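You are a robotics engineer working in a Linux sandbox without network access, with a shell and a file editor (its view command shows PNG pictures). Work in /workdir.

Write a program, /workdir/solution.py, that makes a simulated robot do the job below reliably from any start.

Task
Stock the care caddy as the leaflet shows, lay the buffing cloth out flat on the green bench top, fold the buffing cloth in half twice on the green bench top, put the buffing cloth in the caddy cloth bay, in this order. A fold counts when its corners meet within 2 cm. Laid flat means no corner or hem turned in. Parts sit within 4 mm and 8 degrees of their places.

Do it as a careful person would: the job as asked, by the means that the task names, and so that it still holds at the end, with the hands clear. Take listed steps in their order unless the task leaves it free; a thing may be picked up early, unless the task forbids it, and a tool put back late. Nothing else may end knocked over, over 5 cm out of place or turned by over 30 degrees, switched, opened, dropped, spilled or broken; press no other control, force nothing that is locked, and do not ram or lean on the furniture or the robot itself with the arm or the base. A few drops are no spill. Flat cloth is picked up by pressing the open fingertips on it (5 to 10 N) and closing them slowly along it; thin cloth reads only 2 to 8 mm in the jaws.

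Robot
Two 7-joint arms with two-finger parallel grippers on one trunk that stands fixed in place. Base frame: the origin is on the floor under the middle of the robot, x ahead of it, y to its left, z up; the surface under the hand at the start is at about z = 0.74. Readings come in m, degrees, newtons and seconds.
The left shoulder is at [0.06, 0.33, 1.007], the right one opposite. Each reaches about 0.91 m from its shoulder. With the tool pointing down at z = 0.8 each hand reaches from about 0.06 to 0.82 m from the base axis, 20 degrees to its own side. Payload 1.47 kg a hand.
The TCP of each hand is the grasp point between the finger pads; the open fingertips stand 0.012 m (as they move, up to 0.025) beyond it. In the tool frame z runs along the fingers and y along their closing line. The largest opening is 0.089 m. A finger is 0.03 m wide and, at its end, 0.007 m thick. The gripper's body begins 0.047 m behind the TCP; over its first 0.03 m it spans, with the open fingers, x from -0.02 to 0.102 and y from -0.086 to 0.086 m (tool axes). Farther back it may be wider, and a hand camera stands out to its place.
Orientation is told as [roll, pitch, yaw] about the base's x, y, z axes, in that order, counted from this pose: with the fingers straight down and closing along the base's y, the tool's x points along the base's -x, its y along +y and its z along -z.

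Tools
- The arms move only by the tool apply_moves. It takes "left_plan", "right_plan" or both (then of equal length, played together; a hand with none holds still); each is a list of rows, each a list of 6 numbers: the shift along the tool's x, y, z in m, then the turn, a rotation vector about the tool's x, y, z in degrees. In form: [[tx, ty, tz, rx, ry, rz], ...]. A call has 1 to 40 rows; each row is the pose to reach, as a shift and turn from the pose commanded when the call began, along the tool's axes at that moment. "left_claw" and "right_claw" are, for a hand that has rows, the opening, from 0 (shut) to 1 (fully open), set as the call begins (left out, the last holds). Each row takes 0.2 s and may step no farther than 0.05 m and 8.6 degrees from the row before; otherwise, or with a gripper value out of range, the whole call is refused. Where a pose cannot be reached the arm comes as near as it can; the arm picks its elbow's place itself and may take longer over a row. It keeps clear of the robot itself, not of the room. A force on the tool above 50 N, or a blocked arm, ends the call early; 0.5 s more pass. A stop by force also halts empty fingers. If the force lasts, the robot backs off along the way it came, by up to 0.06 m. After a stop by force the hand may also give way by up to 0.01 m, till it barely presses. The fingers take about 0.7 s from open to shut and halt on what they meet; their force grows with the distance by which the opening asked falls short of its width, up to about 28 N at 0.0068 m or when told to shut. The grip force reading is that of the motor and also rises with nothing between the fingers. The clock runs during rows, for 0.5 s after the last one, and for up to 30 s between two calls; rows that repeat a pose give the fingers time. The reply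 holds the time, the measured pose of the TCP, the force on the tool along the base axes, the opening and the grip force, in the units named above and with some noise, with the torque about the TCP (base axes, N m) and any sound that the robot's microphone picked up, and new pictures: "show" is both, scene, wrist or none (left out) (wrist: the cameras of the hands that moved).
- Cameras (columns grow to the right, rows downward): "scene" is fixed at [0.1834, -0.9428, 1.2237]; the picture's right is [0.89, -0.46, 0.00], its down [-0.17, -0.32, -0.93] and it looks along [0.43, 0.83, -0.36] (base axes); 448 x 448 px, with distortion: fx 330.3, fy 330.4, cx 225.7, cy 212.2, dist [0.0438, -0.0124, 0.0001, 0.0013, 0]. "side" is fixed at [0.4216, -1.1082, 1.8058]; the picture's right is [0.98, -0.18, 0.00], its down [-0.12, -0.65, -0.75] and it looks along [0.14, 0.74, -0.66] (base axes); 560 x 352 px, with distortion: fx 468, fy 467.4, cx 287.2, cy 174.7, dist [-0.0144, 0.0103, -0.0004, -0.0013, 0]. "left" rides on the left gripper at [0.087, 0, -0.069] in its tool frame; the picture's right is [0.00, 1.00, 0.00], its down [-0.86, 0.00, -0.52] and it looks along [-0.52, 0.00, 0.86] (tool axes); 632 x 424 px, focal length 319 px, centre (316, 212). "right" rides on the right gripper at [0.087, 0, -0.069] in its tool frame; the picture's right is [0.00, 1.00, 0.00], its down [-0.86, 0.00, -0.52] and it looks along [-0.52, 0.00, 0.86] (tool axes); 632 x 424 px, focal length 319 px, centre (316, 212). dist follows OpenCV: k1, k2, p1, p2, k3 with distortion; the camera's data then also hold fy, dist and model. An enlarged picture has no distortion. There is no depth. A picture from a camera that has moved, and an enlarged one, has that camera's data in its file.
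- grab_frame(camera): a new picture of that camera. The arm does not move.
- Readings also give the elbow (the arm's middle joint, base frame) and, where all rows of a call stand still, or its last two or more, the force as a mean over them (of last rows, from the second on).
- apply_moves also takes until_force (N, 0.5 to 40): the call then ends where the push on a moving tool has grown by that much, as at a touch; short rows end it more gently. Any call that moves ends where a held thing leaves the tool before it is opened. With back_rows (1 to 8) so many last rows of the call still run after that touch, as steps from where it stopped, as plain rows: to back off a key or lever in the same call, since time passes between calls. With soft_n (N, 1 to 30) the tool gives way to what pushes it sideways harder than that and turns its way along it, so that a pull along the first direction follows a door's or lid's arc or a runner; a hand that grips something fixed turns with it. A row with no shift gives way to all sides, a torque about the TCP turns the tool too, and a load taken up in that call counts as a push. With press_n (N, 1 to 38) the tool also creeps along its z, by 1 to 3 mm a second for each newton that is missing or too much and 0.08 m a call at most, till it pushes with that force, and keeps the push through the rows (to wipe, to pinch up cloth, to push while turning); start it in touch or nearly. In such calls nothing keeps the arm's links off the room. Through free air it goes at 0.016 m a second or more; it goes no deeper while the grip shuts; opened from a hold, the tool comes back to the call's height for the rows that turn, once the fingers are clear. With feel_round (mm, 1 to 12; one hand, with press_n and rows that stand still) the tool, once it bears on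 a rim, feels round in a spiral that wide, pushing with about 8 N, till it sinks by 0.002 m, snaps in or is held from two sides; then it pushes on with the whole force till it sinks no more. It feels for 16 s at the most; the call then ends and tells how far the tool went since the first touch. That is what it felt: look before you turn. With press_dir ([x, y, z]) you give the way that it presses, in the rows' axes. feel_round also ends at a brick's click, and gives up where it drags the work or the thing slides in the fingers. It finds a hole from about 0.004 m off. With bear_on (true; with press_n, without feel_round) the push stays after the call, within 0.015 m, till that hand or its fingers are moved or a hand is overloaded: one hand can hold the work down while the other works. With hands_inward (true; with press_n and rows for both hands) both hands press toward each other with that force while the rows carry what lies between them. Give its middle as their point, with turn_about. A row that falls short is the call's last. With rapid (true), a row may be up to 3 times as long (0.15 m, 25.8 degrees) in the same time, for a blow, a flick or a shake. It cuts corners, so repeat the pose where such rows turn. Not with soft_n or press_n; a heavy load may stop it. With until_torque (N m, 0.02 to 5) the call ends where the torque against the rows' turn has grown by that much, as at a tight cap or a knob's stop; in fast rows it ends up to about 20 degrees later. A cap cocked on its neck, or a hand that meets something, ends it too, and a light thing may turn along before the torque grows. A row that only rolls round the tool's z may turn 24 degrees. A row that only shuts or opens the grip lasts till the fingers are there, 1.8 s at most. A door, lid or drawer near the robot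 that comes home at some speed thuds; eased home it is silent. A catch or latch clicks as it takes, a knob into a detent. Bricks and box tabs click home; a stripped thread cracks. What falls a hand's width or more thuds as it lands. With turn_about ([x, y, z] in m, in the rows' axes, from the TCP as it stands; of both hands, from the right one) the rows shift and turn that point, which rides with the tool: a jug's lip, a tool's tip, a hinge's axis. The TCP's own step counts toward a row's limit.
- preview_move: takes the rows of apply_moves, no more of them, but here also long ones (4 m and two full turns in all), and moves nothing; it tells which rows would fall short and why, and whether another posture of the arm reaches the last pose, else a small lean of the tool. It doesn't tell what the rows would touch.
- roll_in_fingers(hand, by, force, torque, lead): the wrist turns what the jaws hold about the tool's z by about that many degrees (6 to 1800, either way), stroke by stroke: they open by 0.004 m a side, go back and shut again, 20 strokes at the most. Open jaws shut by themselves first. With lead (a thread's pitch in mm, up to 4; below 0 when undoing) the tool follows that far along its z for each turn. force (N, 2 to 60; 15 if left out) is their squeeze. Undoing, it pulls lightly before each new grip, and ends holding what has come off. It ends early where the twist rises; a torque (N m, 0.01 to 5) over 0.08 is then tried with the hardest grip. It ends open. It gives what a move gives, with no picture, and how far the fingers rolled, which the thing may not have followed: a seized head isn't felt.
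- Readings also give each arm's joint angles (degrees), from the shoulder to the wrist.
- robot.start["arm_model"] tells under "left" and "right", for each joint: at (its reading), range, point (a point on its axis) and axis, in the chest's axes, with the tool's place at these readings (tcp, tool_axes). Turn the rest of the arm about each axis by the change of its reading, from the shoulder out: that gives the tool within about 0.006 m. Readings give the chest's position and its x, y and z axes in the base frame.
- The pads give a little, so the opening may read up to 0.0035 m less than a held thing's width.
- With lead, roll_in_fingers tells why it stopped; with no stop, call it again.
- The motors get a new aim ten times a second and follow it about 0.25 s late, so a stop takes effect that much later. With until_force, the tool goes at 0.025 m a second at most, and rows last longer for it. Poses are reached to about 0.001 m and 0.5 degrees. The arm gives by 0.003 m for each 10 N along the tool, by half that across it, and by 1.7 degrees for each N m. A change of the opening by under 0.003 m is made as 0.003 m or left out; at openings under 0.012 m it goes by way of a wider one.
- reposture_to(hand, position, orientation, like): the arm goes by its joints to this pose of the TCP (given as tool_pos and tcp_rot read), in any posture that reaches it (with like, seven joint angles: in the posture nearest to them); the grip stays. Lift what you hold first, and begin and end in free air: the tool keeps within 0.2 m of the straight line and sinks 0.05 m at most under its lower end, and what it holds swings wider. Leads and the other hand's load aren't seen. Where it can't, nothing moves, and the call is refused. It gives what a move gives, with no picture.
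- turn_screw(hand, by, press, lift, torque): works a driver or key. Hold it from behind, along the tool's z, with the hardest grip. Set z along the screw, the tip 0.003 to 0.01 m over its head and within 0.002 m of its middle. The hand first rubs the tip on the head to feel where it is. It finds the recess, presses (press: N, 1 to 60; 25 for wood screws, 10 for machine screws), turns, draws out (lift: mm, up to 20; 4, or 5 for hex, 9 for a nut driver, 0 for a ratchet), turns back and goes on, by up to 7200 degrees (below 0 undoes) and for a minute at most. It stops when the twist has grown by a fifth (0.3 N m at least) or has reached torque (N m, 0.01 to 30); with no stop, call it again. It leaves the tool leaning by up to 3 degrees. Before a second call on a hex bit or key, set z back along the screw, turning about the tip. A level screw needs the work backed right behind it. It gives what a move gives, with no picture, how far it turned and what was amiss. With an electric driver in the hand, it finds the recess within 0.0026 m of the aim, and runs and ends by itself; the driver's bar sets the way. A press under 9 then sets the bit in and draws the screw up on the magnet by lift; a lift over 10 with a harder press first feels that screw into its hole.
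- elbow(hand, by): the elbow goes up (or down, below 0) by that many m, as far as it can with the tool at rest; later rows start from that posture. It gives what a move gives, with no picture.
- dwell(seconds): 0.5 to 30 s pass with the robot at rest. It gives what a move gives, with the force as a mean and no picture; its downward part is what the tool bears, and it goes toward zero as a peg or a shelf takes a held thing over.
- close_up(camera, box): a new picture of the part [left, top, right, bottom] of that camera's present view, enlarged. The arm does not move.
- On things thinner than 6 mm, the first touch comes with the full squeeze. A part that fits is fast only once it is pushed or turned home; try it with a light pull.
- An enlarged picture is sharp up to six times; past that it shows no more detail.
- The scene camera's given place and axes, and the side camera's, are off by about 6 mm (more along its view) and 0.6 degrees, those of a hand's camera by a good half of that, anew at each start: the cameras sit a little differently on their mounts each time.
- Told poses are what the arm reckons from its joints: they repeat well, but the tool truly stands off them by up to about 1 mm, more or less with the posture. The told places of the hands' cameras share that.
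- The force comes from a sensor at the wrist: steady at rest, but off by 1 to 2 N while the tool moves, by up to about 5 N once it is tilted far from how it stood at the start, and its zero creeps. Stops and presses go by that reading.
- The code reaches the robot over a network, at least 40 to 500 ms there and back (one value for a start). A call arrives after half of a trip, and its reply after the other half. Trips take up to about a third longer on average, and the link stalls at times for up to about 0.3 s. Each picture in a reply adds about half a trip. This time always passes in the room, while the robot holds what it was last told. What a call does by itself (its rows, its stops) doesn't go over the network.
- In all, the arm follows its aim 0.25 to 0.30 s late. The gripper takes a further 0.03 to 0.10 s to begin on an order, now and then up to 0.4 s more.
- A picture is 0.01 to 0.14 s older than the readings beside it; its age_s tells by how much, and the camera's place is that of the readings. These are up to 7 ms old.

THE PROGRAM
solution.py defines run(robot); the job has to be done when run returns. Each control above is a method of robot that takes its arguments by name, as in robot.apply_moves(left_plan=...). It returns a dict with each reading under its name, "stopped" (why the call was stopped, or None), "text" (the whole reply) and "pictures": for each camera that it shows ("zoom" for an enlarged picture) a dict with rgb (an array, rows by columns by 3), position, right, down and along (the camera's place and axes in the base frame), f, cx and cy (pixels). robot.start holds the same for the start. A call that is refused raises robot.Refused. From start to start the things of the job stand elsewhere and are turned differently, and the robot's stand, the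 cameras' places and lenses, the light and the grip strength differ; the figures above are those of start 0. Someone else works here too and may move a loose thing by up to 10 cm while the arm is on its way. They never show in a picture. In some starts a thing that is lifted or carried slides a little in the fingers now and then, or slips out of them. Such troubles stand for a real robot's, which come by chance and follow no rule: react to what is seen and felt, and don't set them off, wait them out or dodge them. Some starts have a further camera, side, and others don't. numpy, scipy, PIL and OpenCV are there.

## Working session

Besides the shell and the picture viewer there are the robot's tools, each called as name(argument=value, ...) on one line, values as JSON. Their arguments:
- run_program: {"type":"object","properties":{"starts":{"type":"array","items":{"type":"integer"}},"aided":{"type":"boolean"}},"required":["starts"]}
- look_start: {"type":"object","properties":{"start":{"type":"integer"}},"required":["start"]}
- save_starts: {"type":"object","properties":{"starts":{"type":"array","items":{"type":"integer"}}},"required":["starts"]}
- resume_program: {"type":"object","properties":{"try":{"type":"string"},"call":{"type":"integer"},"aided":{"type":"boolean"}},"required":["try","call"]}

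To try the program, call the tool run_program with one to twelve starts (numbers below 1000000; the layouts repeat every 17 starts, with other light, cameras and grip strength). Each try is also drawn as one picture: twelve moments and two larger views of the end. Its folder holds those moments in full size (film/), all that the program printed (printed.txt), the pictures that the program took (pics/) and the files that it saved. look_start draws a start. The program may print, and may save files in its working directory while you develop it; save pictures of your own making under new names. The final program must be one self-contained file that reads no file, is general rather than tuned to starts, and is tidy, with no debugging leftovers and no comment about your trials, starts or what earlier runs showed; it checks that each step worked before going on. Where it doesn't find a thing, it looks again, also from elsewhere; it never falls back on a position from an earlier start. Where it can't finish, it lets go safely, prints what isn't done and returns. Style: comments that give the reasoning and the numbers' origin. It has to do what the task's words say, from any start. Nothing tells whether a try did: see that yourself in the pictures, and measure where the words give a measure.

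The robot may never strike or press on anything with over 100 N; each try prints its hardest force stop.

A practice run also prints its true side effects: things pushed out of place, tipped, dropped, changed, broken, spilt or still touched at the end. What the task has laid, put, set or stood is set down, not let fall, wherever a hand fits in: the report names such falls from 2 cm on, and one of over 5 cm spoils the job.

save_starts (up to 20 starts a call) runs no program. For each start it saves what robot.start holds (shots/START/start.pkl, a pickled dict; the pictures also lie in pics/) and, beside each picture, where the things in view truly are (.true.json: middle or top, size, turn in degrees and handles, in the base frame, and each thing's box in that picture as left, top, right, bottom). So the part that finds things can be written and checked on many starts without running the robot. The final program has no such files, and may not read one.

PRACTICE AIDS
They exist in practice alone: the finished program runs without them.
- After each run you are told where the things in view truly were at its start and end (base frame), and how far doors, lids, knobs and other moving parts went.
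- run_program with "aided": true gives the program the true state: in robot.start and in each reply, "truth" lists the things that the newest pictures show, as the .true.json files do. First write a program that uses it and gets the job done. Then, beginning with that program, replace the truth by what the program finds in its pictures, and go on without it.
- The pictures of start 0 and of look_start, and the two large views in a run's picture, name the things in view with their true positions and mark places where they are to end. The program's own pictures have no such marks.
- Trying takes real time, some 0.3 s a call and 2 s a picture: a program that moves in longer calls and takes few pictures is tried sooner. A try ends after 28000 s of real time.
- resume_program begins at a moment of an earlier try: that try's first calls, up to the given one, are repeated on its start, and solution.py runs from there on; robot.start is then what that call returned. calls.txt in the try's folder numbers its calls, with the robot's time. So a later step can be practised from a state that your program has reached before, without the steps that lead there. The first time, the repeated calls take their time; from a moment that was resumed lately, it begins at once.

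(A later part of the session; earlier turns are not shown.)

```bash
cd /workdir; cat dev/g_cloth.py
```

```text
# ---------------------------------------------------------------------------
# Handling the cloth
# ---------------------------------------------------------------------------
def fingertips(point, rot):
    """The hand's pose with its nearly shut fingertips at that point. When it leans,
    the tips (0.03 by 0.024 m) come lowest with one corner, so that goes there."""
    low = -np.sign(rot[2, 0]) * rot[:, 0]
    corner = at(min(0.011, 0.065 * abs(low[2])) * low, 0.014 * low[2] - 0.012 * abs(rot[2, 1]))
    return point - tip_length(0.01) * rot[:, 2] - corner, rot


def part_of(paths, first, last):
    return {hand: path[first:last] for hand, path in paths.items()}


class Fingers:
    """Plans and makes the hands' moves with the cloth. A path is a list of poses: above the
    place where the fingers take hold, on that place, and then on to where they let go."""

    BITE = 0.045        # the fingers are set down this far apart: a much shorter span will not buckle
    PRESS = 7.0         # N, of the 5 to 10 that the task gives
    LIGHT = 2.5         # N: too little to drag the lower of two layers along
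    BESIDE = 0.008      # a finger that is to miss the cloth is set down this far from its edge
    PLEAT = 0.0018      # the jaws read more than this on a pleat,
    SINGLE = 0.0037     # and no more than this on a pleat of one layer
    LAYER = 0.0014      # the height of a layer under a fingertip
    # For a scoop of so many layers: the push (N), the most that the hand is tipped (radians), and the range of
    # the jaws' reading. The edge comes up as a pleat or, half as thick, upright; crumpled, it is twice as thick.
    SCOOPS = {1: (5, 0.03, PLEAT, 0.008), 2: (7, 0.12, 0.0026, 0.0125), 4: (6, 0.035, 0.005, 0.02)}
    BENT = np.radians(36)       # an elbow that is bent less leaves the arm no reach in reserve

    def __init__(self, bench):
        self.bench, self.rig = bench, bench.rig
        self.front = bench.caddy.pose[0] - 0.25 if bench.front is None else bench.front
        self.holding = []       # the hands that have the cloth

    def fingertip(self, hand):
        pos, rot = self.rig.pose(hand)
        return pos + tip_length(0.01) * rot[:, 2]

    def held(self, hands=None):
        return all(self.rig.opening(hand) > self.PLEAT for hand in hands or self.holding)

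    # -- planning -----------------------------------------------------------------------
    def clear(self, pose, opening):
        hand, (pos, rot) = hand_points(opening, 0.02), pose
        # `fingertips` has reckoned with the length of the shut fingers.
        pos = pos + (tip_length(0.01) - tip_length(opening)) * rot[:, 2]
        return (self.bench.clearance(hand, [(pos + 0.004 * UP, rot)]) > 0.002
                and all(block.distance(pos + hand @ rot.T).min() > 0.012 for block in self.rig.obstacles))

    def reach(self, hand, point, yaw, opening, partner, least):
        """The pose with the fingertips at the point, leant as little as its reach and the room allow; or None. To press
        on the cloth both fingertips have to be level, so there it leans only about the closing line. With the
        other hand close by at the heading `partner`, the wrist leans away from it, by `least` degrees at least."""
        rig, outward = self.rig, at(point - self.rig.chain[hand].shoulder, 0)
        toward = bearing(outward) + 180 * (np.linalg.norm(outward) < 0.45) if partner is None else partner
        if point[2] < self.bench.caddy.height(point) + 0.003:
            toward = yaw + 180 * (abs(wrap(toward - yaw)) > 90)
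        for lean in range(least, 41, 10):
            pose = fingertips(point, attitude(yaw, lean, toward))
            q = rig.chain[hand].posture(*pose, rig.SWIVELS[hand][0])
            if q is not None and rig.slack({hand: q}, [hand]) > 0.04 and q[3] > self.BENT and self.clear(pose, opening):
                return pose
        return None

    def route(self, hand, points, yaw, turned=0.0, openings=(BITE, 0.02), partner=None, least=0, turning=(1, 3)):
        """The path on which a hand comes down on the first point and goes through the others, turning by so many degrees
        between the two poses that `turning` numbers; or None. The openings are those at the first point and at the last."""
        poses = []
        aside = (0, -0.07 * (hand == "right" and "left" in self.holding), 0)     # from under the left forearm
        for i, point in enumerate([at(points[0], HOVER - 0.04) + aside] + points):
            by = np.interp(i, turning, (0, turned))
            opening = openings[0] if i < 2 else openings[1] if i == len(points) else 0.01
            poses.append(self.reach(hand, point, yaw + by, opening, None if partner is None else partner + by, least))
            if poses[-1] is None or points[0][0] < self.front + 0.005:
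                return None
        return poses

    def routes(self, hand, points, closing, *args, **options):
        """The paths for fingers that close along that heading, with the camera on either side; the more upright first."""
        yaws = sorted((closing + 90, closing - 90), key=lambda yaw: abs(wrap(yaw - 205)))
        routes = filter(None, (self.route(hand, points, yaw, *args, **options) for yaw in yaws))
        return sorted(routes, key=lambda poses: round(poses[1][1][2, 2], 1))

    def plan(self, routes):
        """Of each hand's routes, the first that go together, and the joint angles to begin them with."""
        for order in sorted(itertools.product(*(range(len(r)) for r in routes.values())), key=sum):
            paths = {hand: routes[hand][i] for hand, i in zip(routes, order)}
            joints = self.rig.rehearse(paths)
            if joints is not None:
                return paths, joints
        return None

    def plan_for_one(self, points, *args, **options):
        """A plan for the hand that stays more upright on its way through the points; or None."""
        options = [(round(path[1][1][2, 2] + path[-1][1][2, 2], 2), hand, path) for hand in HANDS[::-1]
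                   for path in self.routes(hand, points, *args, **options)]
        for _, hand, path in sorted(options, key=lambda o: o[0]):
            self.bench.park(OTHER[hand])
            plan = self.plan({hand: [path]})
            if plan is not None:
                return plan
        return None

    # -- taking hold ----------------------------------------------------------------------
    def press_on(self, paths, joints, bite=BITE, press=PRESS):
        """Set the open fingertips on the cloth, at the paths' second poses."""
        bench, rig = self.bench, self.rig
        hands = [hand for hand in HANDS[::-1] if hand in paths]

        def bring(order):
            for hand in order:
                for raised in (0, 0.15, 0):
                    bench.travel(hand, (paths[hand][0][0] + raised * UP, paths[hand][0][1]), grip=bite)
                    if rig.swing_elbow(hand, joints[hand]) and not raised:
                        break

        try:
            bring(hands)
        except Failed:      # the hand that came first is in the other's way
            bench.park("right")
            bring(hands[::-1])
        short = tip_length(0.01) - tip_length(bite)
        for height, options in ((0.02, {"step": 0.03}), (0.003, {"step": 0.005, "until_force": 4})):
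            rig.play({hand: [(paths[hand][1][0] + (height - short) * UP, paths[hand][1][1])] for hand in hands}, **options)
        self.holding = self.holding + hands
        rig.grip(hands, bite, rows=4, press_n=press)

    def pinch(self, paths, joints, press, thickest=1.0):
        """Pinch up the cloth from above. False, with the cloth smoothed down again and the hands
        clear, if a hand has nothing, or only the bare hem, which would slip out; or too much."""
        rig, hands = self.rig, list(paths)
        self.press_on(paths, joints, press=press)
        rig.grip(hands, 0.0, rows=5, press_n=press)
        self.debug("shut", hands)
        empty = [hand for hand in hands if not self.held([hand])]
        if empty and press == self.LIGHT:
            for opening in (self.BITE, 0.0):
                rig.grip(empty, opening, rows=5, press_n=self.PRESS)
            self.debug("shut", hands)
        if self.held(hands) and max(map(rig.opening, hands)) <= thickest:
            return True
        rig.grip(hands, self.BITE, rows=4, press_n=3)
        self.lift_off(hands)
        return False

    def slide(self, stays, openings, press, rotation=None):
        """Go from the first of these openings through the others, pressing on the cloth. Of each hand, the
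        finger on the side `stays` remains where it is. `rotation` gives the hand's axes at each opening."""
        rig = self.rig
        for before, opening in zip(openings, openings[1:]):
            paths = {}
            for hand, stay in stays.items():
                pos, rot = rig.pose(hand)
                side, after = np.sign(rot[:, 1] @ stay) / 2, rot if rotation is None else rotation(hand, opening)
                finger = pos + rot @ (0, side * before, tip_length(before))
                paths[hand] = [(finger - after @ (0, side * opening, tip_length(opening)), after)]
            rig.play(paths, step=0.011, grip=opening, hold=1, anyway=True, press_n=press)

    def scoop_point(self, edge, inward, taken):
        return at(edge + (taken - self.BESIDE) / 2 * inward, BENCH)

    def scoop(self, plan, inwards, taken, layers):
        """Pinch up all the layers at an edge; from above, a pinch gets the top one alone. One finger holds them down, and
        the other, set on the bench beside the edge, pushes them up into a pleat. False, with the hands clear, if that fails."""
        rig, bite, (paths, joints), hands = self.rig, taken + self.BESIDE, plan, list(inwards)
        press, steepest, thinnest, thickest = self.SCOOPS[layers]

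        def tipped(hand, opening):
            """So that the outer finger stays on the bench, lower than the inner one by the layers' height."""
            angle = min(layers * self.LAYER / (opening + 0.007), steepest)
            return turn(np.cross(inwards[hand], UP), angle) @ paths[hand][1][1]

        down = {hand: [path[0], (path[1][0] + tip_length(bite) * (path[1][1] - tipped(hand, bite))[:, 2], tipped(hand, bite))]
                for hand, path in paths.items()}
        self.press_on(down, joints, bite, press)
        self.slide(inwards, np.linspace(bite, 0, int(bite / 0.01) + 2), press, tipped)
        rig.grip(hands, 0, rows=4, press_n=press)
        self.debug("scoop", hands)
        # The hem may butt on the outer finger and prop the jaws open. Met aslant, it folds.
        for hand, twist in itertools.product(hands, (20, -20)):
            if rig.opening(hand) > thickest:
                rig.grip(hand, 0.02, rows=3, press_n=2)
                rot = turn(UP, np.radians(twist)) @ tipped(hand, 0.02)
                rig.go(hand, self.fingertip(hand) - tip_length(0.01) * rot[:, 2], rot, anyway=True)
                rig.grip(hand, 0, rows=5, press_n=press)
                self.debug("scoop", [hand])
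        if all(thinnest < rig.opening(hand) <= thickest for hand in hands):
            return True
        # The bite is undone as it was made, which spreads the pleat out again.
        self.slide(inwards, np.linspace(0.012, bite + 0.01, 4), 3, tipped)
        self.lift_off()
        return False

    def feel(self, plan):
        """The heights of the shut fingertips pressed on each place of the path. Each layer under them adds to it."""
        rig, ((hand, path),), heights = self.rig, plan[0].items(), []
        self.press_on(*plan, bite=0.0, press=5)
        for pos, rot in path[1:]:
            if heights:
                rig.insist({hand: [(rig.pose(hand)[0] + 0.03 * UP, rot), (pos + 0.03 * UP, rot), (pos + 0.012 * UP, rot)]}, step=0.03)
                rig.go(hand, pos, rot, step=0.005, until_force=4, anyway=True)
            rig.grip(hand, 0.0, rows=5, press_n=5)
            heights.append(rig.pose(hand)[0][2] - pos[2])
        self.lift_off()
        return heights

    # -- carrying and letting go ----------------------------------------------------------
    def carry(self, paths, step=0.02):
        """Move the hands that hold the cloth. Where it slips from one, they go on all the same:
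        every path ends with the cloth on the bench, well back from the edge."""
        for _ in range(3):
            if not self.rig.prepare(paths):
                raise Failed("the arms have no clear way with the cloth")
            stopped = self.rig.play(paths, step=step)["stopped"]
            self.debug("carried", list(paths))
            if not stopped:
                return
            if self.held():
                break
            paths = part_of(paths, -2, None)
        raise Failed("an arm was stopped with the cloth")

    def unroll(self, paths, pat=False):
        """Open a little, and go on to the paths' last poses: the finger that trails pushes the pleat over."""
        self.debug("laid", self.holding)
        self.rig.grip(self.holding, 0.02, rows=2)
        self.rig.insist(part_of(paths, -1, None), step=0.01)
        if pat:
            self.rig.grip(self.holding, 0.02, rows=6, press_n=self.PRESS)
        self.lift_off()

    def lift_off(self, hands=None):
        rig, hands = self.rig, hands or self.holding
        self.holding = [hand for hand in self.holding if hand not in hands]
        paths = {}
        for hand in hands:
            # A wrist at full stretch cannot rise; leaning the fingers outward brings it nearer.
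            pos, rot = rig.pose(hand)
            lean = np.clip(np.radians(55) - rig.joints()[hand][3], 0, 0.2)
            paths[hand] = [(pos + 0.05 * UP, turn(unit(np.cross(pos - rig.chain[hand].shoulder, UP)), lean) @ rot)]
        rig.insist(paths, step=0.02)

    def set_down(self):
        """Lower what the hands still hold onto the bench, and let it go."""
        rig = self.rig
        for hand in self.holding:
            pos, rot = rig.pose(hand)
            path = {hand: [fingertips(at((max(pos[0], self.front + 0.1), pos[1]), self.bench.caddy.height(pos) + 0.02), rot)]}
            if path[hand][0][0][2] < pos[2] and rig.prepare(path):
                rig.play(path, step=0.02, until_force=8)
        if self.holding:
            rig.grip(self.holding, self.BITE, rows=2)
            self.lift_off()


class Cloth(Fingers):
    """Lays the cloth flat, folds it and puts it away, with a look at it between any two moves.

    A pinch leaves a pleat in the jaws. So a hem is always carried over the rest of the cloth, which then trails
    behind the hands, and they go on when they have opened: the pleat unrolls forward, and no hem stays turned in."""

    HANGING = SIDE - Fingers.BITE               # from a pinch at a hem, so much hangs; the rest is in the jaws
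    DRAWN = SIDE * np.sqrt(2) - Fingers.BITE    # and so much from a pinch at a corner

    def __init__(self, bench):
        super().__init__(bench)
< truncated lines 271-498 >
...ck, travel in ((0, 0.25), (0, 0.22), (0.02, 0.2), (0.03, 0.16))]
        if way[0] < 0:
            return [(end + 0.06, start + 0.08) for start, end in courses]
        # Drawn up over the bench's edge, 0.02 m in front of the green top, the trailing hem is combed straight.
        return [(self.front - 0.05, self.near + 0.25)] + courses if self.front > 0.27 else courses

    def lay_points(self, pinches, start, end):
        """Where the fingertips go that pinch at these points. Side by side they lift
        the cloth till it hangs free, and trail it on that course into its place."""
        left, right = pinches
        way, lap = np.sign(end - start), 0.06 * (start < self.front)
        stages = [(max(start, self.near), self.HANGING + 0.028)]
        stages += [(start, self.HANGING + 0.028), (start, self.HANGING - 0.05)] if lap else [(start + 0.005 * way, self.HANGING + 0.01)]
        stages += [(end, max(self.HANGING - abs(end - start), 0) + 0.035), (end, 0.016), (end + 0.075 * way, 0.009)]
        stages = [np.array([x, self.right + 0.015, BENCH + z]) for x, z in stages]
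        span = np.linalg.norm(right - left) * heading(90)
        shift = stages[0] + span / 2 - (left + right) / 2
        return {hand: [point, at(point + 0.25 * shift, BENCH + 0.12)] + [stage + side * span for stage in stages]
                for hand, point, side in zip(HANDS, pinches, (1, 0))}

    def lay_plan(self, outline, tips, askew, course):
        """A plan for laying the cloth by these tips, or None. Pleats that run along the line between the hands let
        it hang as a plain sheet; the more they are `askew` to it, the more they turn its sides in."""
        line = bearing(tips[1].point - tips[0].point)
        # An own corner tells how its hem runs.
        twists = [(tip.merit > 0.3) * np.clip(wrap(bearing(tip.inward) - line - 45, 90), -30, 30) for tip in tips]
        closings = [line + np.copysign(90 - askew, wrap(bearing(tip.inward) - line, 180)) + twist for tip, twist in zip(tips, twists)]
        pinches = [outline.bite(tip.point, closing, self.BITE) for tip, closing in zip(tips, closings)]
        if any(point is None for point in pinches):
            return None
        points = self.lay_points([at(point, BENCH) for point in pinches], *course)
        close = np.linalg.norm(pinches[1] - pinches[0]) < 0.215 and askew == 0      # upright, the wrists need that much
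        routes = {}
        for hand, closing, twist, partner in zip(HANDS[::-1], closings[::-1], twists[::-1], (line + 180, line)):
            lean = {"partner": partner + twist, "least": 10} if close else {}
            routes[hand] = self.routes(hand, points[hand], closing, wrap(-90 - line) - twist, **lean)
            if not routes[hand]:
                return None
        return self.plan(routes)

    def lay_out(self, outline):
        """Take a hem in both hands, draw it taut, and lay the cloth down. False if no hem shows or none is in reach."""
        for a, b in self.pairs(outline)[:5]:
            way = heading(180 * (cross2(b.point - a.point, outline.centre - a.point) < 0))
            for askew, course in itertools.product((0, 45), self.courses(way)):
                plan = self.lay_plan(outline, (a, b), askew, course)
                if plan is not None:
                    self.debug("chose", [], a.point, b.point, (a.merit, b.merit), (askew / 1e3, way[0] / 1e3, abs(course[1] - course[0])))
                    self.spent += [a.point, b.point]
                    # Where it lies double, a light pinch may get the top layer alone, and the rest falls open.
                    if self.pinch(*plan, self.LIGHT if outline.area < 0.6 * SIDE ** 2 else self.PRESS):
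                        self.stretch_and_lay(plan[0])
                    return True
        return False

    def stretch_and_lay(self, paths):
        """Lift the cloth; the left hand draws it taut, as far as the wall lets it; then both lay it down."""
        rig, (pos, rot) = self.rig, paths["left"][3]
        self.moved(self.middle)
        self.lays.append(unit(at(paths["right"][-1][0] - paths["right"][3][0], 0)))

        def widened(by):
            return {"left": [(p + (0, by, 0), r) for p, r in paths["left"][3:]], "right": paths["right"][3:]}

        def possible(paths):
            return all(self.clear(pose, 0.02) for pose in paths["left"][-3:]) and rig.rehearse(paths, choices=3)

        self.carry(part_of(paths, 2, 4), step=0.03)
        most = min(1.3 * SIDE - (pos[1] - paths["right"][3][0][1]), 0.2)
        most = next((by for by in np.arange(most, 0, -0.02) if possible(widened(by))), 0.0)
        if most and self.held() and rig.prepare({"left": widened(most)["left"][:1]}):
            rig.go("left", pos + (0, most, 0), rot, step=0.005, until_force=2.0)
        self.debug("stretched", HANDS)
        # Eased by 4 mm, the hem lands straight but not under strain.
        paths = widened(max(rig.pose("left")[0][1] - pos[1] - 0.004, 0))
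        rig.prepare(paths)
        self.carry(part_of(paths, 0, -2), step=0.03)
        self.carry(part_of(paths, -2, -1))
        self.unroll(paths)

    def wipe(self, outline):
        """Wipe out what hems show turned in, two at once if both hands get there. One finger holds the cloth
        down; the other goes outward as the hand opens, meets the hem and pushes it over. That draws ridges
        out too. False if nothing shows but where it was wiped in vain, or if it was twice in a row."""
        vain = [places for places, area in self.wiped if outline.area < area + 0.015 * SIDE ** 2]
        flaps = [(point, way) for point, way in outline.flaps()
                 if len(vain) < 2 and all(np.linalg.norm(point - place) > 0.05 for place in sum(vain, []))]
        options = [dict(zip(HANDS, pair)) for pair in itertools.permutations(flaps[:4], 2) if pair[0][0][1] > pair[1][0][1] + 0.17]
        options += [{hand: flap} for flap in flaps for hand in HANDS[::-1]]
        openings = (0.013, 0.033, 0.052, 0.068, 0.08, FULL_OPENING)
        for aside, strokes in itertools.product((0, 35, -35), options):
            routes = {hand: self.routes(hand, [at(point + by * heading(way + aside), BENCH) for by in (0, 0.038)], way + aside,
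                                        openings=(openings[0], openings[-1])) for hand, (point, way) in strokes.items()}
            if "right" not in strokes and routes["left"]:
                self.bench.park("right")
            plan = self.plan(routes)
            if plan is not None:
                self.debug("wipe", [], *[(*point[:2], (way + aside) / 1e3) for point, way in strokes.values()])
                self.wiped.append(([point for point, _ in strokes.values()], outline.area))
                stays = {hand: -heading(way + aside) for hand, (_, way) in strokes.items()}
                # Tipped a little, the finger that holds bears more than the one that wipes.
                paths = {hand: [(pos, turn(np.cross(UP, stays[hand]), np.radians(0.7)) @ rot) for pos, rot in path]
                         for hand, path in plan[0].items()}
                self.press_on(paths, plan[1], bite=openings[0], press=5)
                self.slide(stays, openings, press=5)
                self.lift_off()
                return True
        return False

    # -- folding and putting away -------------------------------------------------------
    def fold_points(self, hem, goal, taken, layers):
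        """Where the fingertips go that take so much at a point of an edge, and lay that point on the goal."""
        way, height = unit(goal - hem), 0.010 + 0.004 * layers
        start, end = at(hem + taken * way, BENCH), at(goal - taken * way, BENCH)
        # An arc of this height keeps the half that is turned over just slack, so that the other half lies still.
        arc = [start + part * (end - start) + 0.357 * np.linalg.norm(end - start) * UP for part in (0.35, 0.65)]
        return [self.scoop_point(hem, way, taken), *arc, end + height * UP, end + (taken + 0.008) * way + (height - 0.002) * UP]

    def fold(self, plan, ways, taken, outline):
        if self.scoop(plan, ways, taken, 2 ** self.folds):
            way = unit(sum(ways.values()))
            self.moved(outline.centre + SIDE / 4 * way)
            self.folds, self.spines = self.folds + 1, self.spines[:self.folds] + [-way]
            self.rig.prepare(part_of(plan[0], 2, None))
            self.carry(part_of(plan[0], 2, -1))
            self.unroll(plan[0], pat=True)

    def fold_first(self, outline):
        """Both hands take a hem by its corners and lay it on the opposite one; the near hem, if they can."""
        corners, taken = outline.quadrangle()[0], 0.028
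        for i in np.argsort(outline.middles()[:, 0]):
            ends = corners[np.array([(i, i - 1, i + 1), (i - 1, i, i - 2)]) % 4]
            routes, ways = {}, {}
            for hand, (corner, other, goal) in zip(HANDS, sorted(ends, key=lambda end: -end[0] @ heading(75))):
                # The fingers stand 2 mm within the side, and end 1.5 mm farther in: a taut hem would not lie down.
                points = self.fold_points(corner + 0.017 * unit(other - corner), goal + 0.0185 * unit(other - corner), taken, 1)
                ways[hand] = unit(goal - corner)
                routes[hand] = self.routes(hand, points, bearing(ways[hand]), openings=(taken + self.BESIDE, 0.02))
            plan = self.plan(routes)
            if plan is not None:
                self.debug("fold", [], (bearing(ways["left"]) / 1e3,))
                self.fold(plan, ways, taken, outline)
                return True
        return False

    def fold_again(self, outline):
        """One hand takes an end of the strip and lays it on the other end: the right on the left, so that the
        fold faces the caddy. It takes hold nearer to the loose corners than to the first fold, which is stiffer."""
        middles, taken = outline.middles() - self.variant("along", 0.008) * self.spines[0], self.variant("taken2", 0.032)
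        ends = sorted(max(middles[0::2], middles[1::2], key=lambda e: np.linalg.norm(e[0] - e[1])), key=lambda p: p[1])
        for hem, goal in (ends, ends[::-1]):
            way = unit(goal - hem)
            # The bend round two layers takes up some of the length.
            points = self.fold_points(hem, goal + self.variant("over", 0.008) * way, taken, 2)
            plan = self.plan_for_one(points, bearing(way), openings=(taken + self.BESIDE, 0.02))
            if plan is not None:
                self.debug("again", [], hem, (len(plan[0].get("left", ())) / 1e3,))
                self.fold(plan, dict.fromkeys(plan[0], way), taken, outline)
                return True
        return False

    def put_away(self, outline):
        """Lift the folded cloth by a deep bite at a fold, the last one if it can be, which wraps all the layers. Hanging,
        they fan out. So their hems are drawn over the caddy's rim, which combs them together, and trailed into the bay.
        It comes in from the front, where the opening hand stays clear of the bottles."""
        self.bench.check_caddy()
        caddy, corners, middles = self.bench.caddy, outline.quadrangle()[0], outline.middles()
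        bay, way = caddy.point(Caddy.BAY, Caddy.BAY_FLOOR), heading(np.degrees(caddy.pose[2]))
        taken = self.variant("taken3", 0.055)
        rim, end, hanging = at(bay - Caddy.BAY_HALF * way, Caddy.TOP), bay + (SIDE / 4 - taken) * way, SIDE / 2 - taken
        comb = rim + (hanging - self.variant("lap", 0.015)) * UP
        # At the end of its reach, the hand cannot open with both fingertips down.
        for spine, (spread, raised) in itertools.product(self.spines[::-1], ((taken, 0), (0.025, 0.006))):
            i = np.argmax(middles @ spine)
            edge, out = at(middles[i], BENCH), unit(np.cross(corners[i] - corners[i - 1], UP))
            points = [self.scoop_point(edge, -out, taken), edge - (taken + 0.02) * out + 0.06 * UP,
                      edge - (taken + 0.06) * out + (hanging + 0.045) * UP, comb - 0.05 * way, comb + 0.04 * way,
                      rim + (hanging + 0.003) * (0.8 * way + 0.6 * UP), end - 0.015 * way + 0.045 * UP, end + spread / 2 * way + raised * UP]
            # It turns when the cloth hangs free.
            plan = self.plan_for_one(points, bearing(out), wrap(bearing(way) - bearing(out)), (taken + self.BESIDE, spread), turning=(3, 4))
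            if plan is not None:
                (hand, path), = plan[0].items()
                self.debug("away", [], edge, (len(plan[0].get("left", ())) / 1e3, bearing(out) / 1e3))
                if self.scoop(plan, {hand: -out}, taken, 4):
                    self.moved(bay)
                    self.carry({hand: path[2:-1] + [(path[-1][0] - spread / 2 * way + 0.012 * UP, path[-1][1])]})
                    self.debug("laid", self.holding)
                    self.rig.grip(hand, 0, rows=4, press_n=3)
                    self.slide({hand: -way}, np.linspace(0.005, spread, 4), 3)
                    self.lift_off()
                return True
        return False

    def in_bay(self, outline):
        caddy = self.bench.caddy
        local = (np.c_[outline.points, np.zeros(len(outline.points))] - caddy.point(Caddy.BAY, 0)) @ turn(UP, caddy.pose[2])
        return np.abs(local).max() < Caddy.BAY_HALF + 0.002

    # -- the whole of it ----------------------------------------------------------------
    def advance(self, outline):
        """Make the move that this look calls for. True if none is left."""
        folds = self.folds or 0
        if self.holding:
            self.take_second(outline)
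            return False
        if self.neat(outline, folds) and (folds < 2 or self.stacked(outline)):
            if folds == 2 and self.in_bay(outline):
                return True
            self.folds, self.misses = folds, self.misses + 1
            moved = self.misses < 5 and (self.fold_first, self.fold_again, self.put_away)[folds](outline)
        else:
            moved = folds < 2 and outline.area > 0.72 * SIDE ** 2 / 2 ** folds and self.wipe(outline)
        if not moved:       # a fold that came out untidy, or lies out of reach, is opened and laid flat again
            if folds and outline.area < 1.15 * SIDE ** 2 / 2 ** folds:
                self.known = self.loose_corners(outline)
            self.folds = None
            if not self.lay_out(outline):
                self.draw_out(outline)
        return False

    def stow(self):
        for _ in range(self.variant("rounds", 60)):
            try:
                outline = self.look()
                self.debug("sides", [], outline)
                if self.advance(outline):
                    return
            except (Failed, self.rig.robot.Refused) as trouble:
                print(f"With the cloth: {trouble}.")
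                self.set_down()
                self.bench.stand_back()
        self.set_down()
        raise Failed("the cloth is not folded and in its bay")
```

```bash
cd /workdir; sed -n 265,500p dev/g_cloth.py
```

```text
    HANGING = SIDE - Fingers.BITE               # from a pinch at a hem, so much hangs; the rest is in the jaws
    DRAWN = SIDE * np.sqrt(2) - Fingers.BITE    # and so much from a pinch at a corner

    def __init__(self, bench):
        super().__init__(bench)
        # The cloth's place is on the green top between the caddy and the wall, with room for a finger
        # all round. `near` is the x of its near hem, where the elbows still bend well, and `right` the y of its right one.
        self.near = max(self.front + 0.04, 0.29)
        self.right = 0.05 + max(bench.caddy.point((s * Caddy.HALF[0], Caddy.HALF[1]), 0)[1] for s in (1, -1))
        self.middle = np.array([self.near + SIDE / 2, self.right + SIDE / 2, BENCH])
        self.spot = self.middle + (0.06, 0.03, 0)      # where to look for it first
        self.spent = []         # since it was last moved: points by which it could not be taken,
        self.wiped = []         # and where it was wiped, with its area before that
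        self.misses = 0         # how often a scoop has been tried at it
        self.known = []         # where its own corners are known to lie
        self.cornered = False   # whether the left hand holds it by what looked like a corner
        self.trails = 0         # how often the left hand has trailed it without letting go
        self.lays = []          # the ways along which it has been laid since it was last in a heap
        self.folds = None       # how often it has been folded since it lay flat; None if it is in disorder
        self.spines = []        # the ways that its folds face

    def moved(self, spot):
        self.spot, self.spent, self.wiped, self.known, self.misses = spot, [], [], [], 0

    # -- seeing -------------------------------------------------------------------
    def viewpoint(self, spot):
        """A pose of the right hand whose camera has the spot half a metre below it and
        4 degrees above its axis, which is the middle of what the fingers leave free."""
        options = itertools.product((0, 0.08, 0.16, 0.24), (20, 30, 40, 10), (0.52, 0.45), (180, 205))
        for aside, lean, height, yaw in sorted(options, key=lambda o: np.hypot(o[0], 0.008 * (o[1] - 24)) - o[2]):
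            rot = attitude(yaw, lean, yaw + 180)
            eye = at(spot, BENCH + height) + height * np.tan(np.radians(lean - 27)) * heading(yaw) - (0, aside, 0)
            pose = eye - rot @ CAMERA_AT, rot
            joints = next(self.rig.postures({"right": pose}, choices=1, room=0.06), None)
            if joints is not None and joints["right"][3] > self.BENT:
                return pose
        raise Failed("the right hand cannot get its camera over the cloth")

    def outline(self, view, z):
        rig, (pos, rot) = self.rig, self.rig.pose("left")
        arm = [pos + box_points(box, 0.05) @ rot.T for box in hand_boxes(rig.opening("left"))]
        arm += [centre + radius * np.vstack([np.eye(3), -np.eye(3)]) * 1.3
                for centre, radius in zip(*rig.chain["left"].spheres(rig.joints()["left"])) if radius]
        mask = view.without(arm, base=self.bench.mask(view))
        pixels = Outline.paint(view, mask, view.without([self.bench.caddy.corners()], base=np.ones_like(mask)) == 0)
        return None if pixels is None else Outline(view, pixels, mask, z)

    def look(self):
        """The cloth's outline, from above and enlarged."""
        bench, rig = self.bench, self.rig
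        if not self.holding:
            bench.park("left")
        for spot in (self.spot, self.middle, self.middle + (0.1, 0.15, 0), self.middle + (0, -0.25, 0)):
            for last in (False, False, True):
                z = bench.caddy.height(spot) + (0.002, 0.004, 0.008)[self.folds or 0]      # the height of its edges
                bench.travel("right", self.viewpoint(spot), grip=FULL_OPENING, hold=1)
                view = hand_view(rig, "right")
                outline = self.outline(view, z)
                if outline is None:
                    break
                if outline.whole or last or self.holding or np.linalg.norm((outline.middle - spot)[:2]) < 0.02:
                    self.spot = outline.middle
                    rows, columns = np.nonzero(outline.pixels)
                    box = np.clip([columns.min() - 14, rows.min() - 14, columns.max() + 14, rows.max() + 14],
                                  0, view.rgb.shape[1::-1] * 2)
                    view = hand_view(rig, "right", rig.call("close_up", camera="right", box=box.tolist()))
                    return self.outline(view, z) or outline
                spot = outline.middle
        raise Failed("the cloth is not to be seen")

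    def neat(self, outline, folds):
        """Whether this is the outline of the cloth lying flat (0), or in half once or twice. A hem
        turned in makes a side short. Corners 0.02 m apart make a side of the fold 0.01 m long."""
        corners, stray = outline.quadrangle()
        sides = np.linalg.norm(corners - np.roll(corners, 1, 0), axis=1)
        sizes = SIDE * np.array([(1, 1, 1, 1), (1, 0.5, 1, 0.5), (0.5, 0.5, 0.5, 0.5)][folds])
        off = min(np.abs(sides - np.roll(sizes, shift)).max() for shift in (0, 1))
        skew = abs(np.linalg.norm(corners[0] - corners[2]) - np.linalg.norm(corners[1] - corners[3]))
        return outline.whole and stray < (0.011, 0.016, 0.016)[folds] and off < (0.01, 0.014, 0.014)[folds] and skew < 0.02

    def loose_corners(self, outline):
        """The corners of the folded cloth's outline at which its own corners lie: those away from the folds."""
        corners = outline.quadrangle()[0]
        return corners[np.argsort(corners @ sum(self.spines[:self.folds]))[:3 - self.folds]]

    def stacked(self, outline):
        """Whether all four layers reach into the loose corner, which no picture from above can
        tell. The fingertips are pressed on its last 0.014 m either way, and then farther in."""
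        corners, (corner,) = outline.quadrangle()[0], self.loose_corners(outline)
        sides = sorted(corners - corner, key=np.linalg.norm)[1:3]
        for along, across in sorted(itertools.permutations(map(unit, sides)), key=lambda ways: abs(ways[0][0])):
            point = at(corner + 0.007 * along - 0.001 * across, self.bench.caddy.height(outline.centre))
            plan = self.plan_for_one([point, point + 0.03 * along + 0.04 * across], bearing(along), openings=(0.0, 0.0))
            if plan is not None:
                edge, within = self.feel(plan)
                self.debug("felt", [], (edge * 10, within * 10))
                return edge > within - 0.7 * self.LAYER
        return True

    def tips(self, outline):
        """The outline's tips. Where a fold ends it may look like a corner, so what is known counts for more."""
        tips = outline.tips()
        for tip in tips if len(self.known) else ():
            tip.merit = 1.0 if np.linalg.norm((self.known - tip.point)[:, :2], axis=1).min() < 0.025 else 0.1 * tip.merit
        return tips

    # -- finding two corners of a hem -----------------------------------------------------
    def trail_points(self):
        """Where the cloth's tail comes down, and where the fingertips end that trail it across its place."""
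        tail = np.array([max(self.near + 0.08, 0.42), self.right - 0.035, BENCH])
        return tail, tail + (self.DRAWN - 0.015) * heading(83)

    def draw_out(self, outline):
        """One hand lifts the cloth by what looks most like a corner, and trails it across the bench.
        The left one keeps its hold then; the right one only brings it within the other's reach."""
        def rating(tip):
            tries = sum(np.linalg.norm(tip.point - point) < 0.02 for point in self.spent)
            return tip.merit + 3 * np.linalg.norm(tip.point - outline.centre) - 1.5 * tries

        places = [(tip.point, bearing(tip.inward), tip.merit) for tip in sorted(self.tips(outline), key=rating, reverse=True)]
        tail, head = self.trail_points()
        for hand, (start, end) in zip(HANDS, ((tail, head), (self.middle + (0, 0.1, 0), tail + (0.05, 0.05, 0)))):
            self.bench.park(OTHER[hand])
            for (place, inward, merit), askew in itertools.product(places[:5] + [(outline.centre, 0, 0)], (0, 45, -45, 90)):
                point = outline.bite(place, inward + askew, self.BITE)
                if point is None:
                    continue
                point[2] = self.bench.caddy.height(point)
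                points = [point, at(point, BENCH + 0.2), at(start, BENCH + self.DRAWN + 0.02), at(end, BENCH + 0.016)]
                routes = [self.route(hand, points, inward + askew + side, wrap(170 - inward - askew - side)) for side in (90, -90)]
                plan = self.plan({hand: sorted(filter(None, routes), key=lambda path: round(path[1][1][2, 2], 1))})
                if plan is None:
                    continue
                self.debug("trail", [], place, (askew / 1e3, merit))
                self.spent.append(place)
                if self.pinch(*plan, self.LIGHT):
                    self.moved((start + end) / 2)
                    self.trails, self.lays, self.cornered = 1, [], merit > 0.5
                    self.carry(part_of(plan[0], 2, None), step=0.04)
                    self.debug("trailed", [hand])
                    if hand == "right":
                        self.set_down()
                return
        raise Failed("no hand can get at the cloth")

    def take_second(self, outline):
        """The left hand holds the cloth, drawn out behind it. If that is by a corner, the next two corners lie
        somewhere at its sides: the right hand takes one that shows. If not, its tail is a corner."""
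        held = self.fingertip("left")
        reaches = np.linalg.norm(outline.points - held[:2], axis=1)
        tail, length = at(outline.points[np.argmax(reaches)], BENCH), reaches.max()
        self.debug("drawn", ["left"], (length,), *[(tip.merit, np.linalg.norm(tip.point - held)) for tip in outline.tips() if tip.merit > 0.1])
        single = self.held() and self.rig.opening("left") < self.SINGLE + 0.001
        cornered = single and (length > 0.285 or self.cornered and length > 0.23)
        for tip in sorted(outline.tips(), key=lambda tip: -tip.merit) if single and length > 0.23 else ():
            if tip.merit > 0.3 and 0.19 < np.linalg.norm((tip.point - held)[:2]) < 0.275:
                plan = self.join_plan(outline, tip, tail)
                if plan is not None:
                    self.debug("join", [], tip.point, (tip.merit,))
                    (paths, joints), self.trails = plan, self.trails + 0.5
                    self.carry({"left": paths["left"][1:2]})
                    self.rig.swing_elbow("left", joints["left"])
                    if self.pinch({"right": paths["right"]}, joints, self.LIGHT, self.SINGLE):
                        return self.stretch_and_lay(paths)
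                    break
        self.bench.park("right")
        if not (cornered and self.trails < 3 and self.trail_again()):
            self.set_down()

    def trail_again(self):
        """With the wrist turned another way, the cloth falls on another side. False if the arm can't."""
        (tail, head), (pos, rot) = self.trail_points(), self.rig.pose("left")
        points = [at(self.fingertip("left"), BENCH + 0.016), at((tail + head) / 2, BENCH + 0.25), at(tail, BENCH + self.DRAWN + 0.02), at(head, BENCH + 0.016)]
        yaw, self.trails = bearing(-rot[:, 0]), int(self.trails) + 1
        for goal in np.roll((260, 80, 215, 125), 2 - self.trails):
            path = self.route("left", points, yaw, goal - yaw % 360, openings=(0.01, 0.02))
            if path is not None and self.rig.prepare({"left": path[2:]}):
                self.moved((tail + head) / 2)
                self.carry({"left": path[2:]}, step=0.04)
                self.debug("trailed", ["left"])
                return True
        return False

    def join_plan(self, outline, tip, tail):
        """A plan for the right hand to take that tip too, and for both to lay the cloth; or None. The
        left one turns so that the end of its pleat on that tip's side of the cloth faces the right one."""
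        held, rot = at(self.fingertip("left"), BENCH + 0.012), self.rig.pose("left")[1]
        line, yaw = bearing(tip.point - held), bearing(-rot[:, 0])
        side = np.sign(cross2(tail - held, tip.point - held) * cross2(tail - held, heading(yaw))) or 1
        twist = np.clip(wrap(bearing(tip.inward) - line - 45, 90), -30, 30)
        for askew, least in itertools.product((0, 45), (0, 10)):
            closing = line + np.copysign(90 - askew, wrap(bearing(tip.inward) - line, 180)) + twist
            pinch, lean = outline.bite(tip.point, closing, self.BITE), {"partner": line + 180 + twist, "least": least} if least else {}
            if pinch is None or not self.plan({"left": [[self.rig.pose("left")] * 2], "right": self.routes("right", [at(pinch, BENCH)], closing, **lean)}):
                continue
            for course in self.courses(heading(0))[:3]:
                points = self.lay_points((held, at(pinch, BENCH)), *course)
                right = self.routes("right", points["right"], closing, wrap(-90 - line) - twist, **lean)
                left = (self.route("left", points["left"], yaw, 180 + way - yaw % 360, (0.01, 0.02)) for way in (90 * side, -90 * side))
                plan = right and self.plan({"left": [path[1:2] + path[1:] for path in left if path], "right": right})
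                if plan:
                    return plan
        return None

    # -- laying it out flat -----------------------------------------------------------
    def pairs(self, outline):
        """Pairs of tips that may be the ends of a hem, one for the left hand and one for the right; the likeliest first."""
        rated, mostly_open = [], outline.area > 0.6 * SIDE ** 2
        # A hem that was pinched stays curled, and may tuck itself under as it trails. Laid the other way, it comes
        # out again. So the hem that was held is taken once more before the other one has its turn.
        again = self.lays and (len(self.lays) < 2 or self.lays[-1] @ self.lays[-2] > 0)
        for a, b in itertools.permutations(self.tips(outline), 2):
            way, length = unit(b.point - a.point), np.linalg.norm(b.point - a.point)
            if way[1] > 0.15 or length < 0.16:
                continue
            angles = np.degrees(np.arccos(np.clip([a.inward @ way, -b.inward @ way], -1, 1)))
            angles *= np.sign(cross2(way, np.array([a.inward, b.inward]))) * np.sign(cross2(way, outline.centre - a.point))
            across = cross2(way, outline.points - a.point[:2])
            beyond = min(across.max(), -across.min())       # a hem has all of the cloth on one side
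            hem = np.exp(-(max(abs(length - 0.28) - 0.02, 0) / 0.03) ** 2 - (((angles - 45) / 40) ** 2).sum() - (beyond / 0.05) ** 2)
            merits = (0.1 + a.merit) * (0.1 + b.merit)
            if outline.area > 0.88 * SIDE ** 2 and self.lays:
                last_held = unit(at(a.point + b.point, 0) / 2 - at(outline.centre, 0)) @ self.lays[-1]
                merits = 1 + 0.9 * last_held * (1 if again else -1)
            tries = sum(np.linalg.norm(tip.point - point) < 0.03 for tip in (a, b) for point in self.spent)
            if hem > 0.01 if mostly_open else hem > 0.15 and max(a.merit, b.merit) > 0.5 and tries < 2:
                rated.append((merits * hem * 0.6 ** tries * (1 - 0.3 * way[1]), a, b))
        return [pair for _, *pair in sorted(rated, key=lambda r: -r[0])]

    def courses(self, way):
        """Courses on which to lay the cloth along that way, the best first: the x at which it begins to
        come down, and the x at which the fingertips land. As far apart as what hangs, they land it taut."""
        courses = [(self.near + back, self.near + back + travel) for back, travel in ((0, 0.25), (0, 0.22), (0.02, 0.2), (0.03, 0.16))]
        if way[0] < 0:
            return [(end + 0.06, start + 0.08) for start, end in courses]
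```

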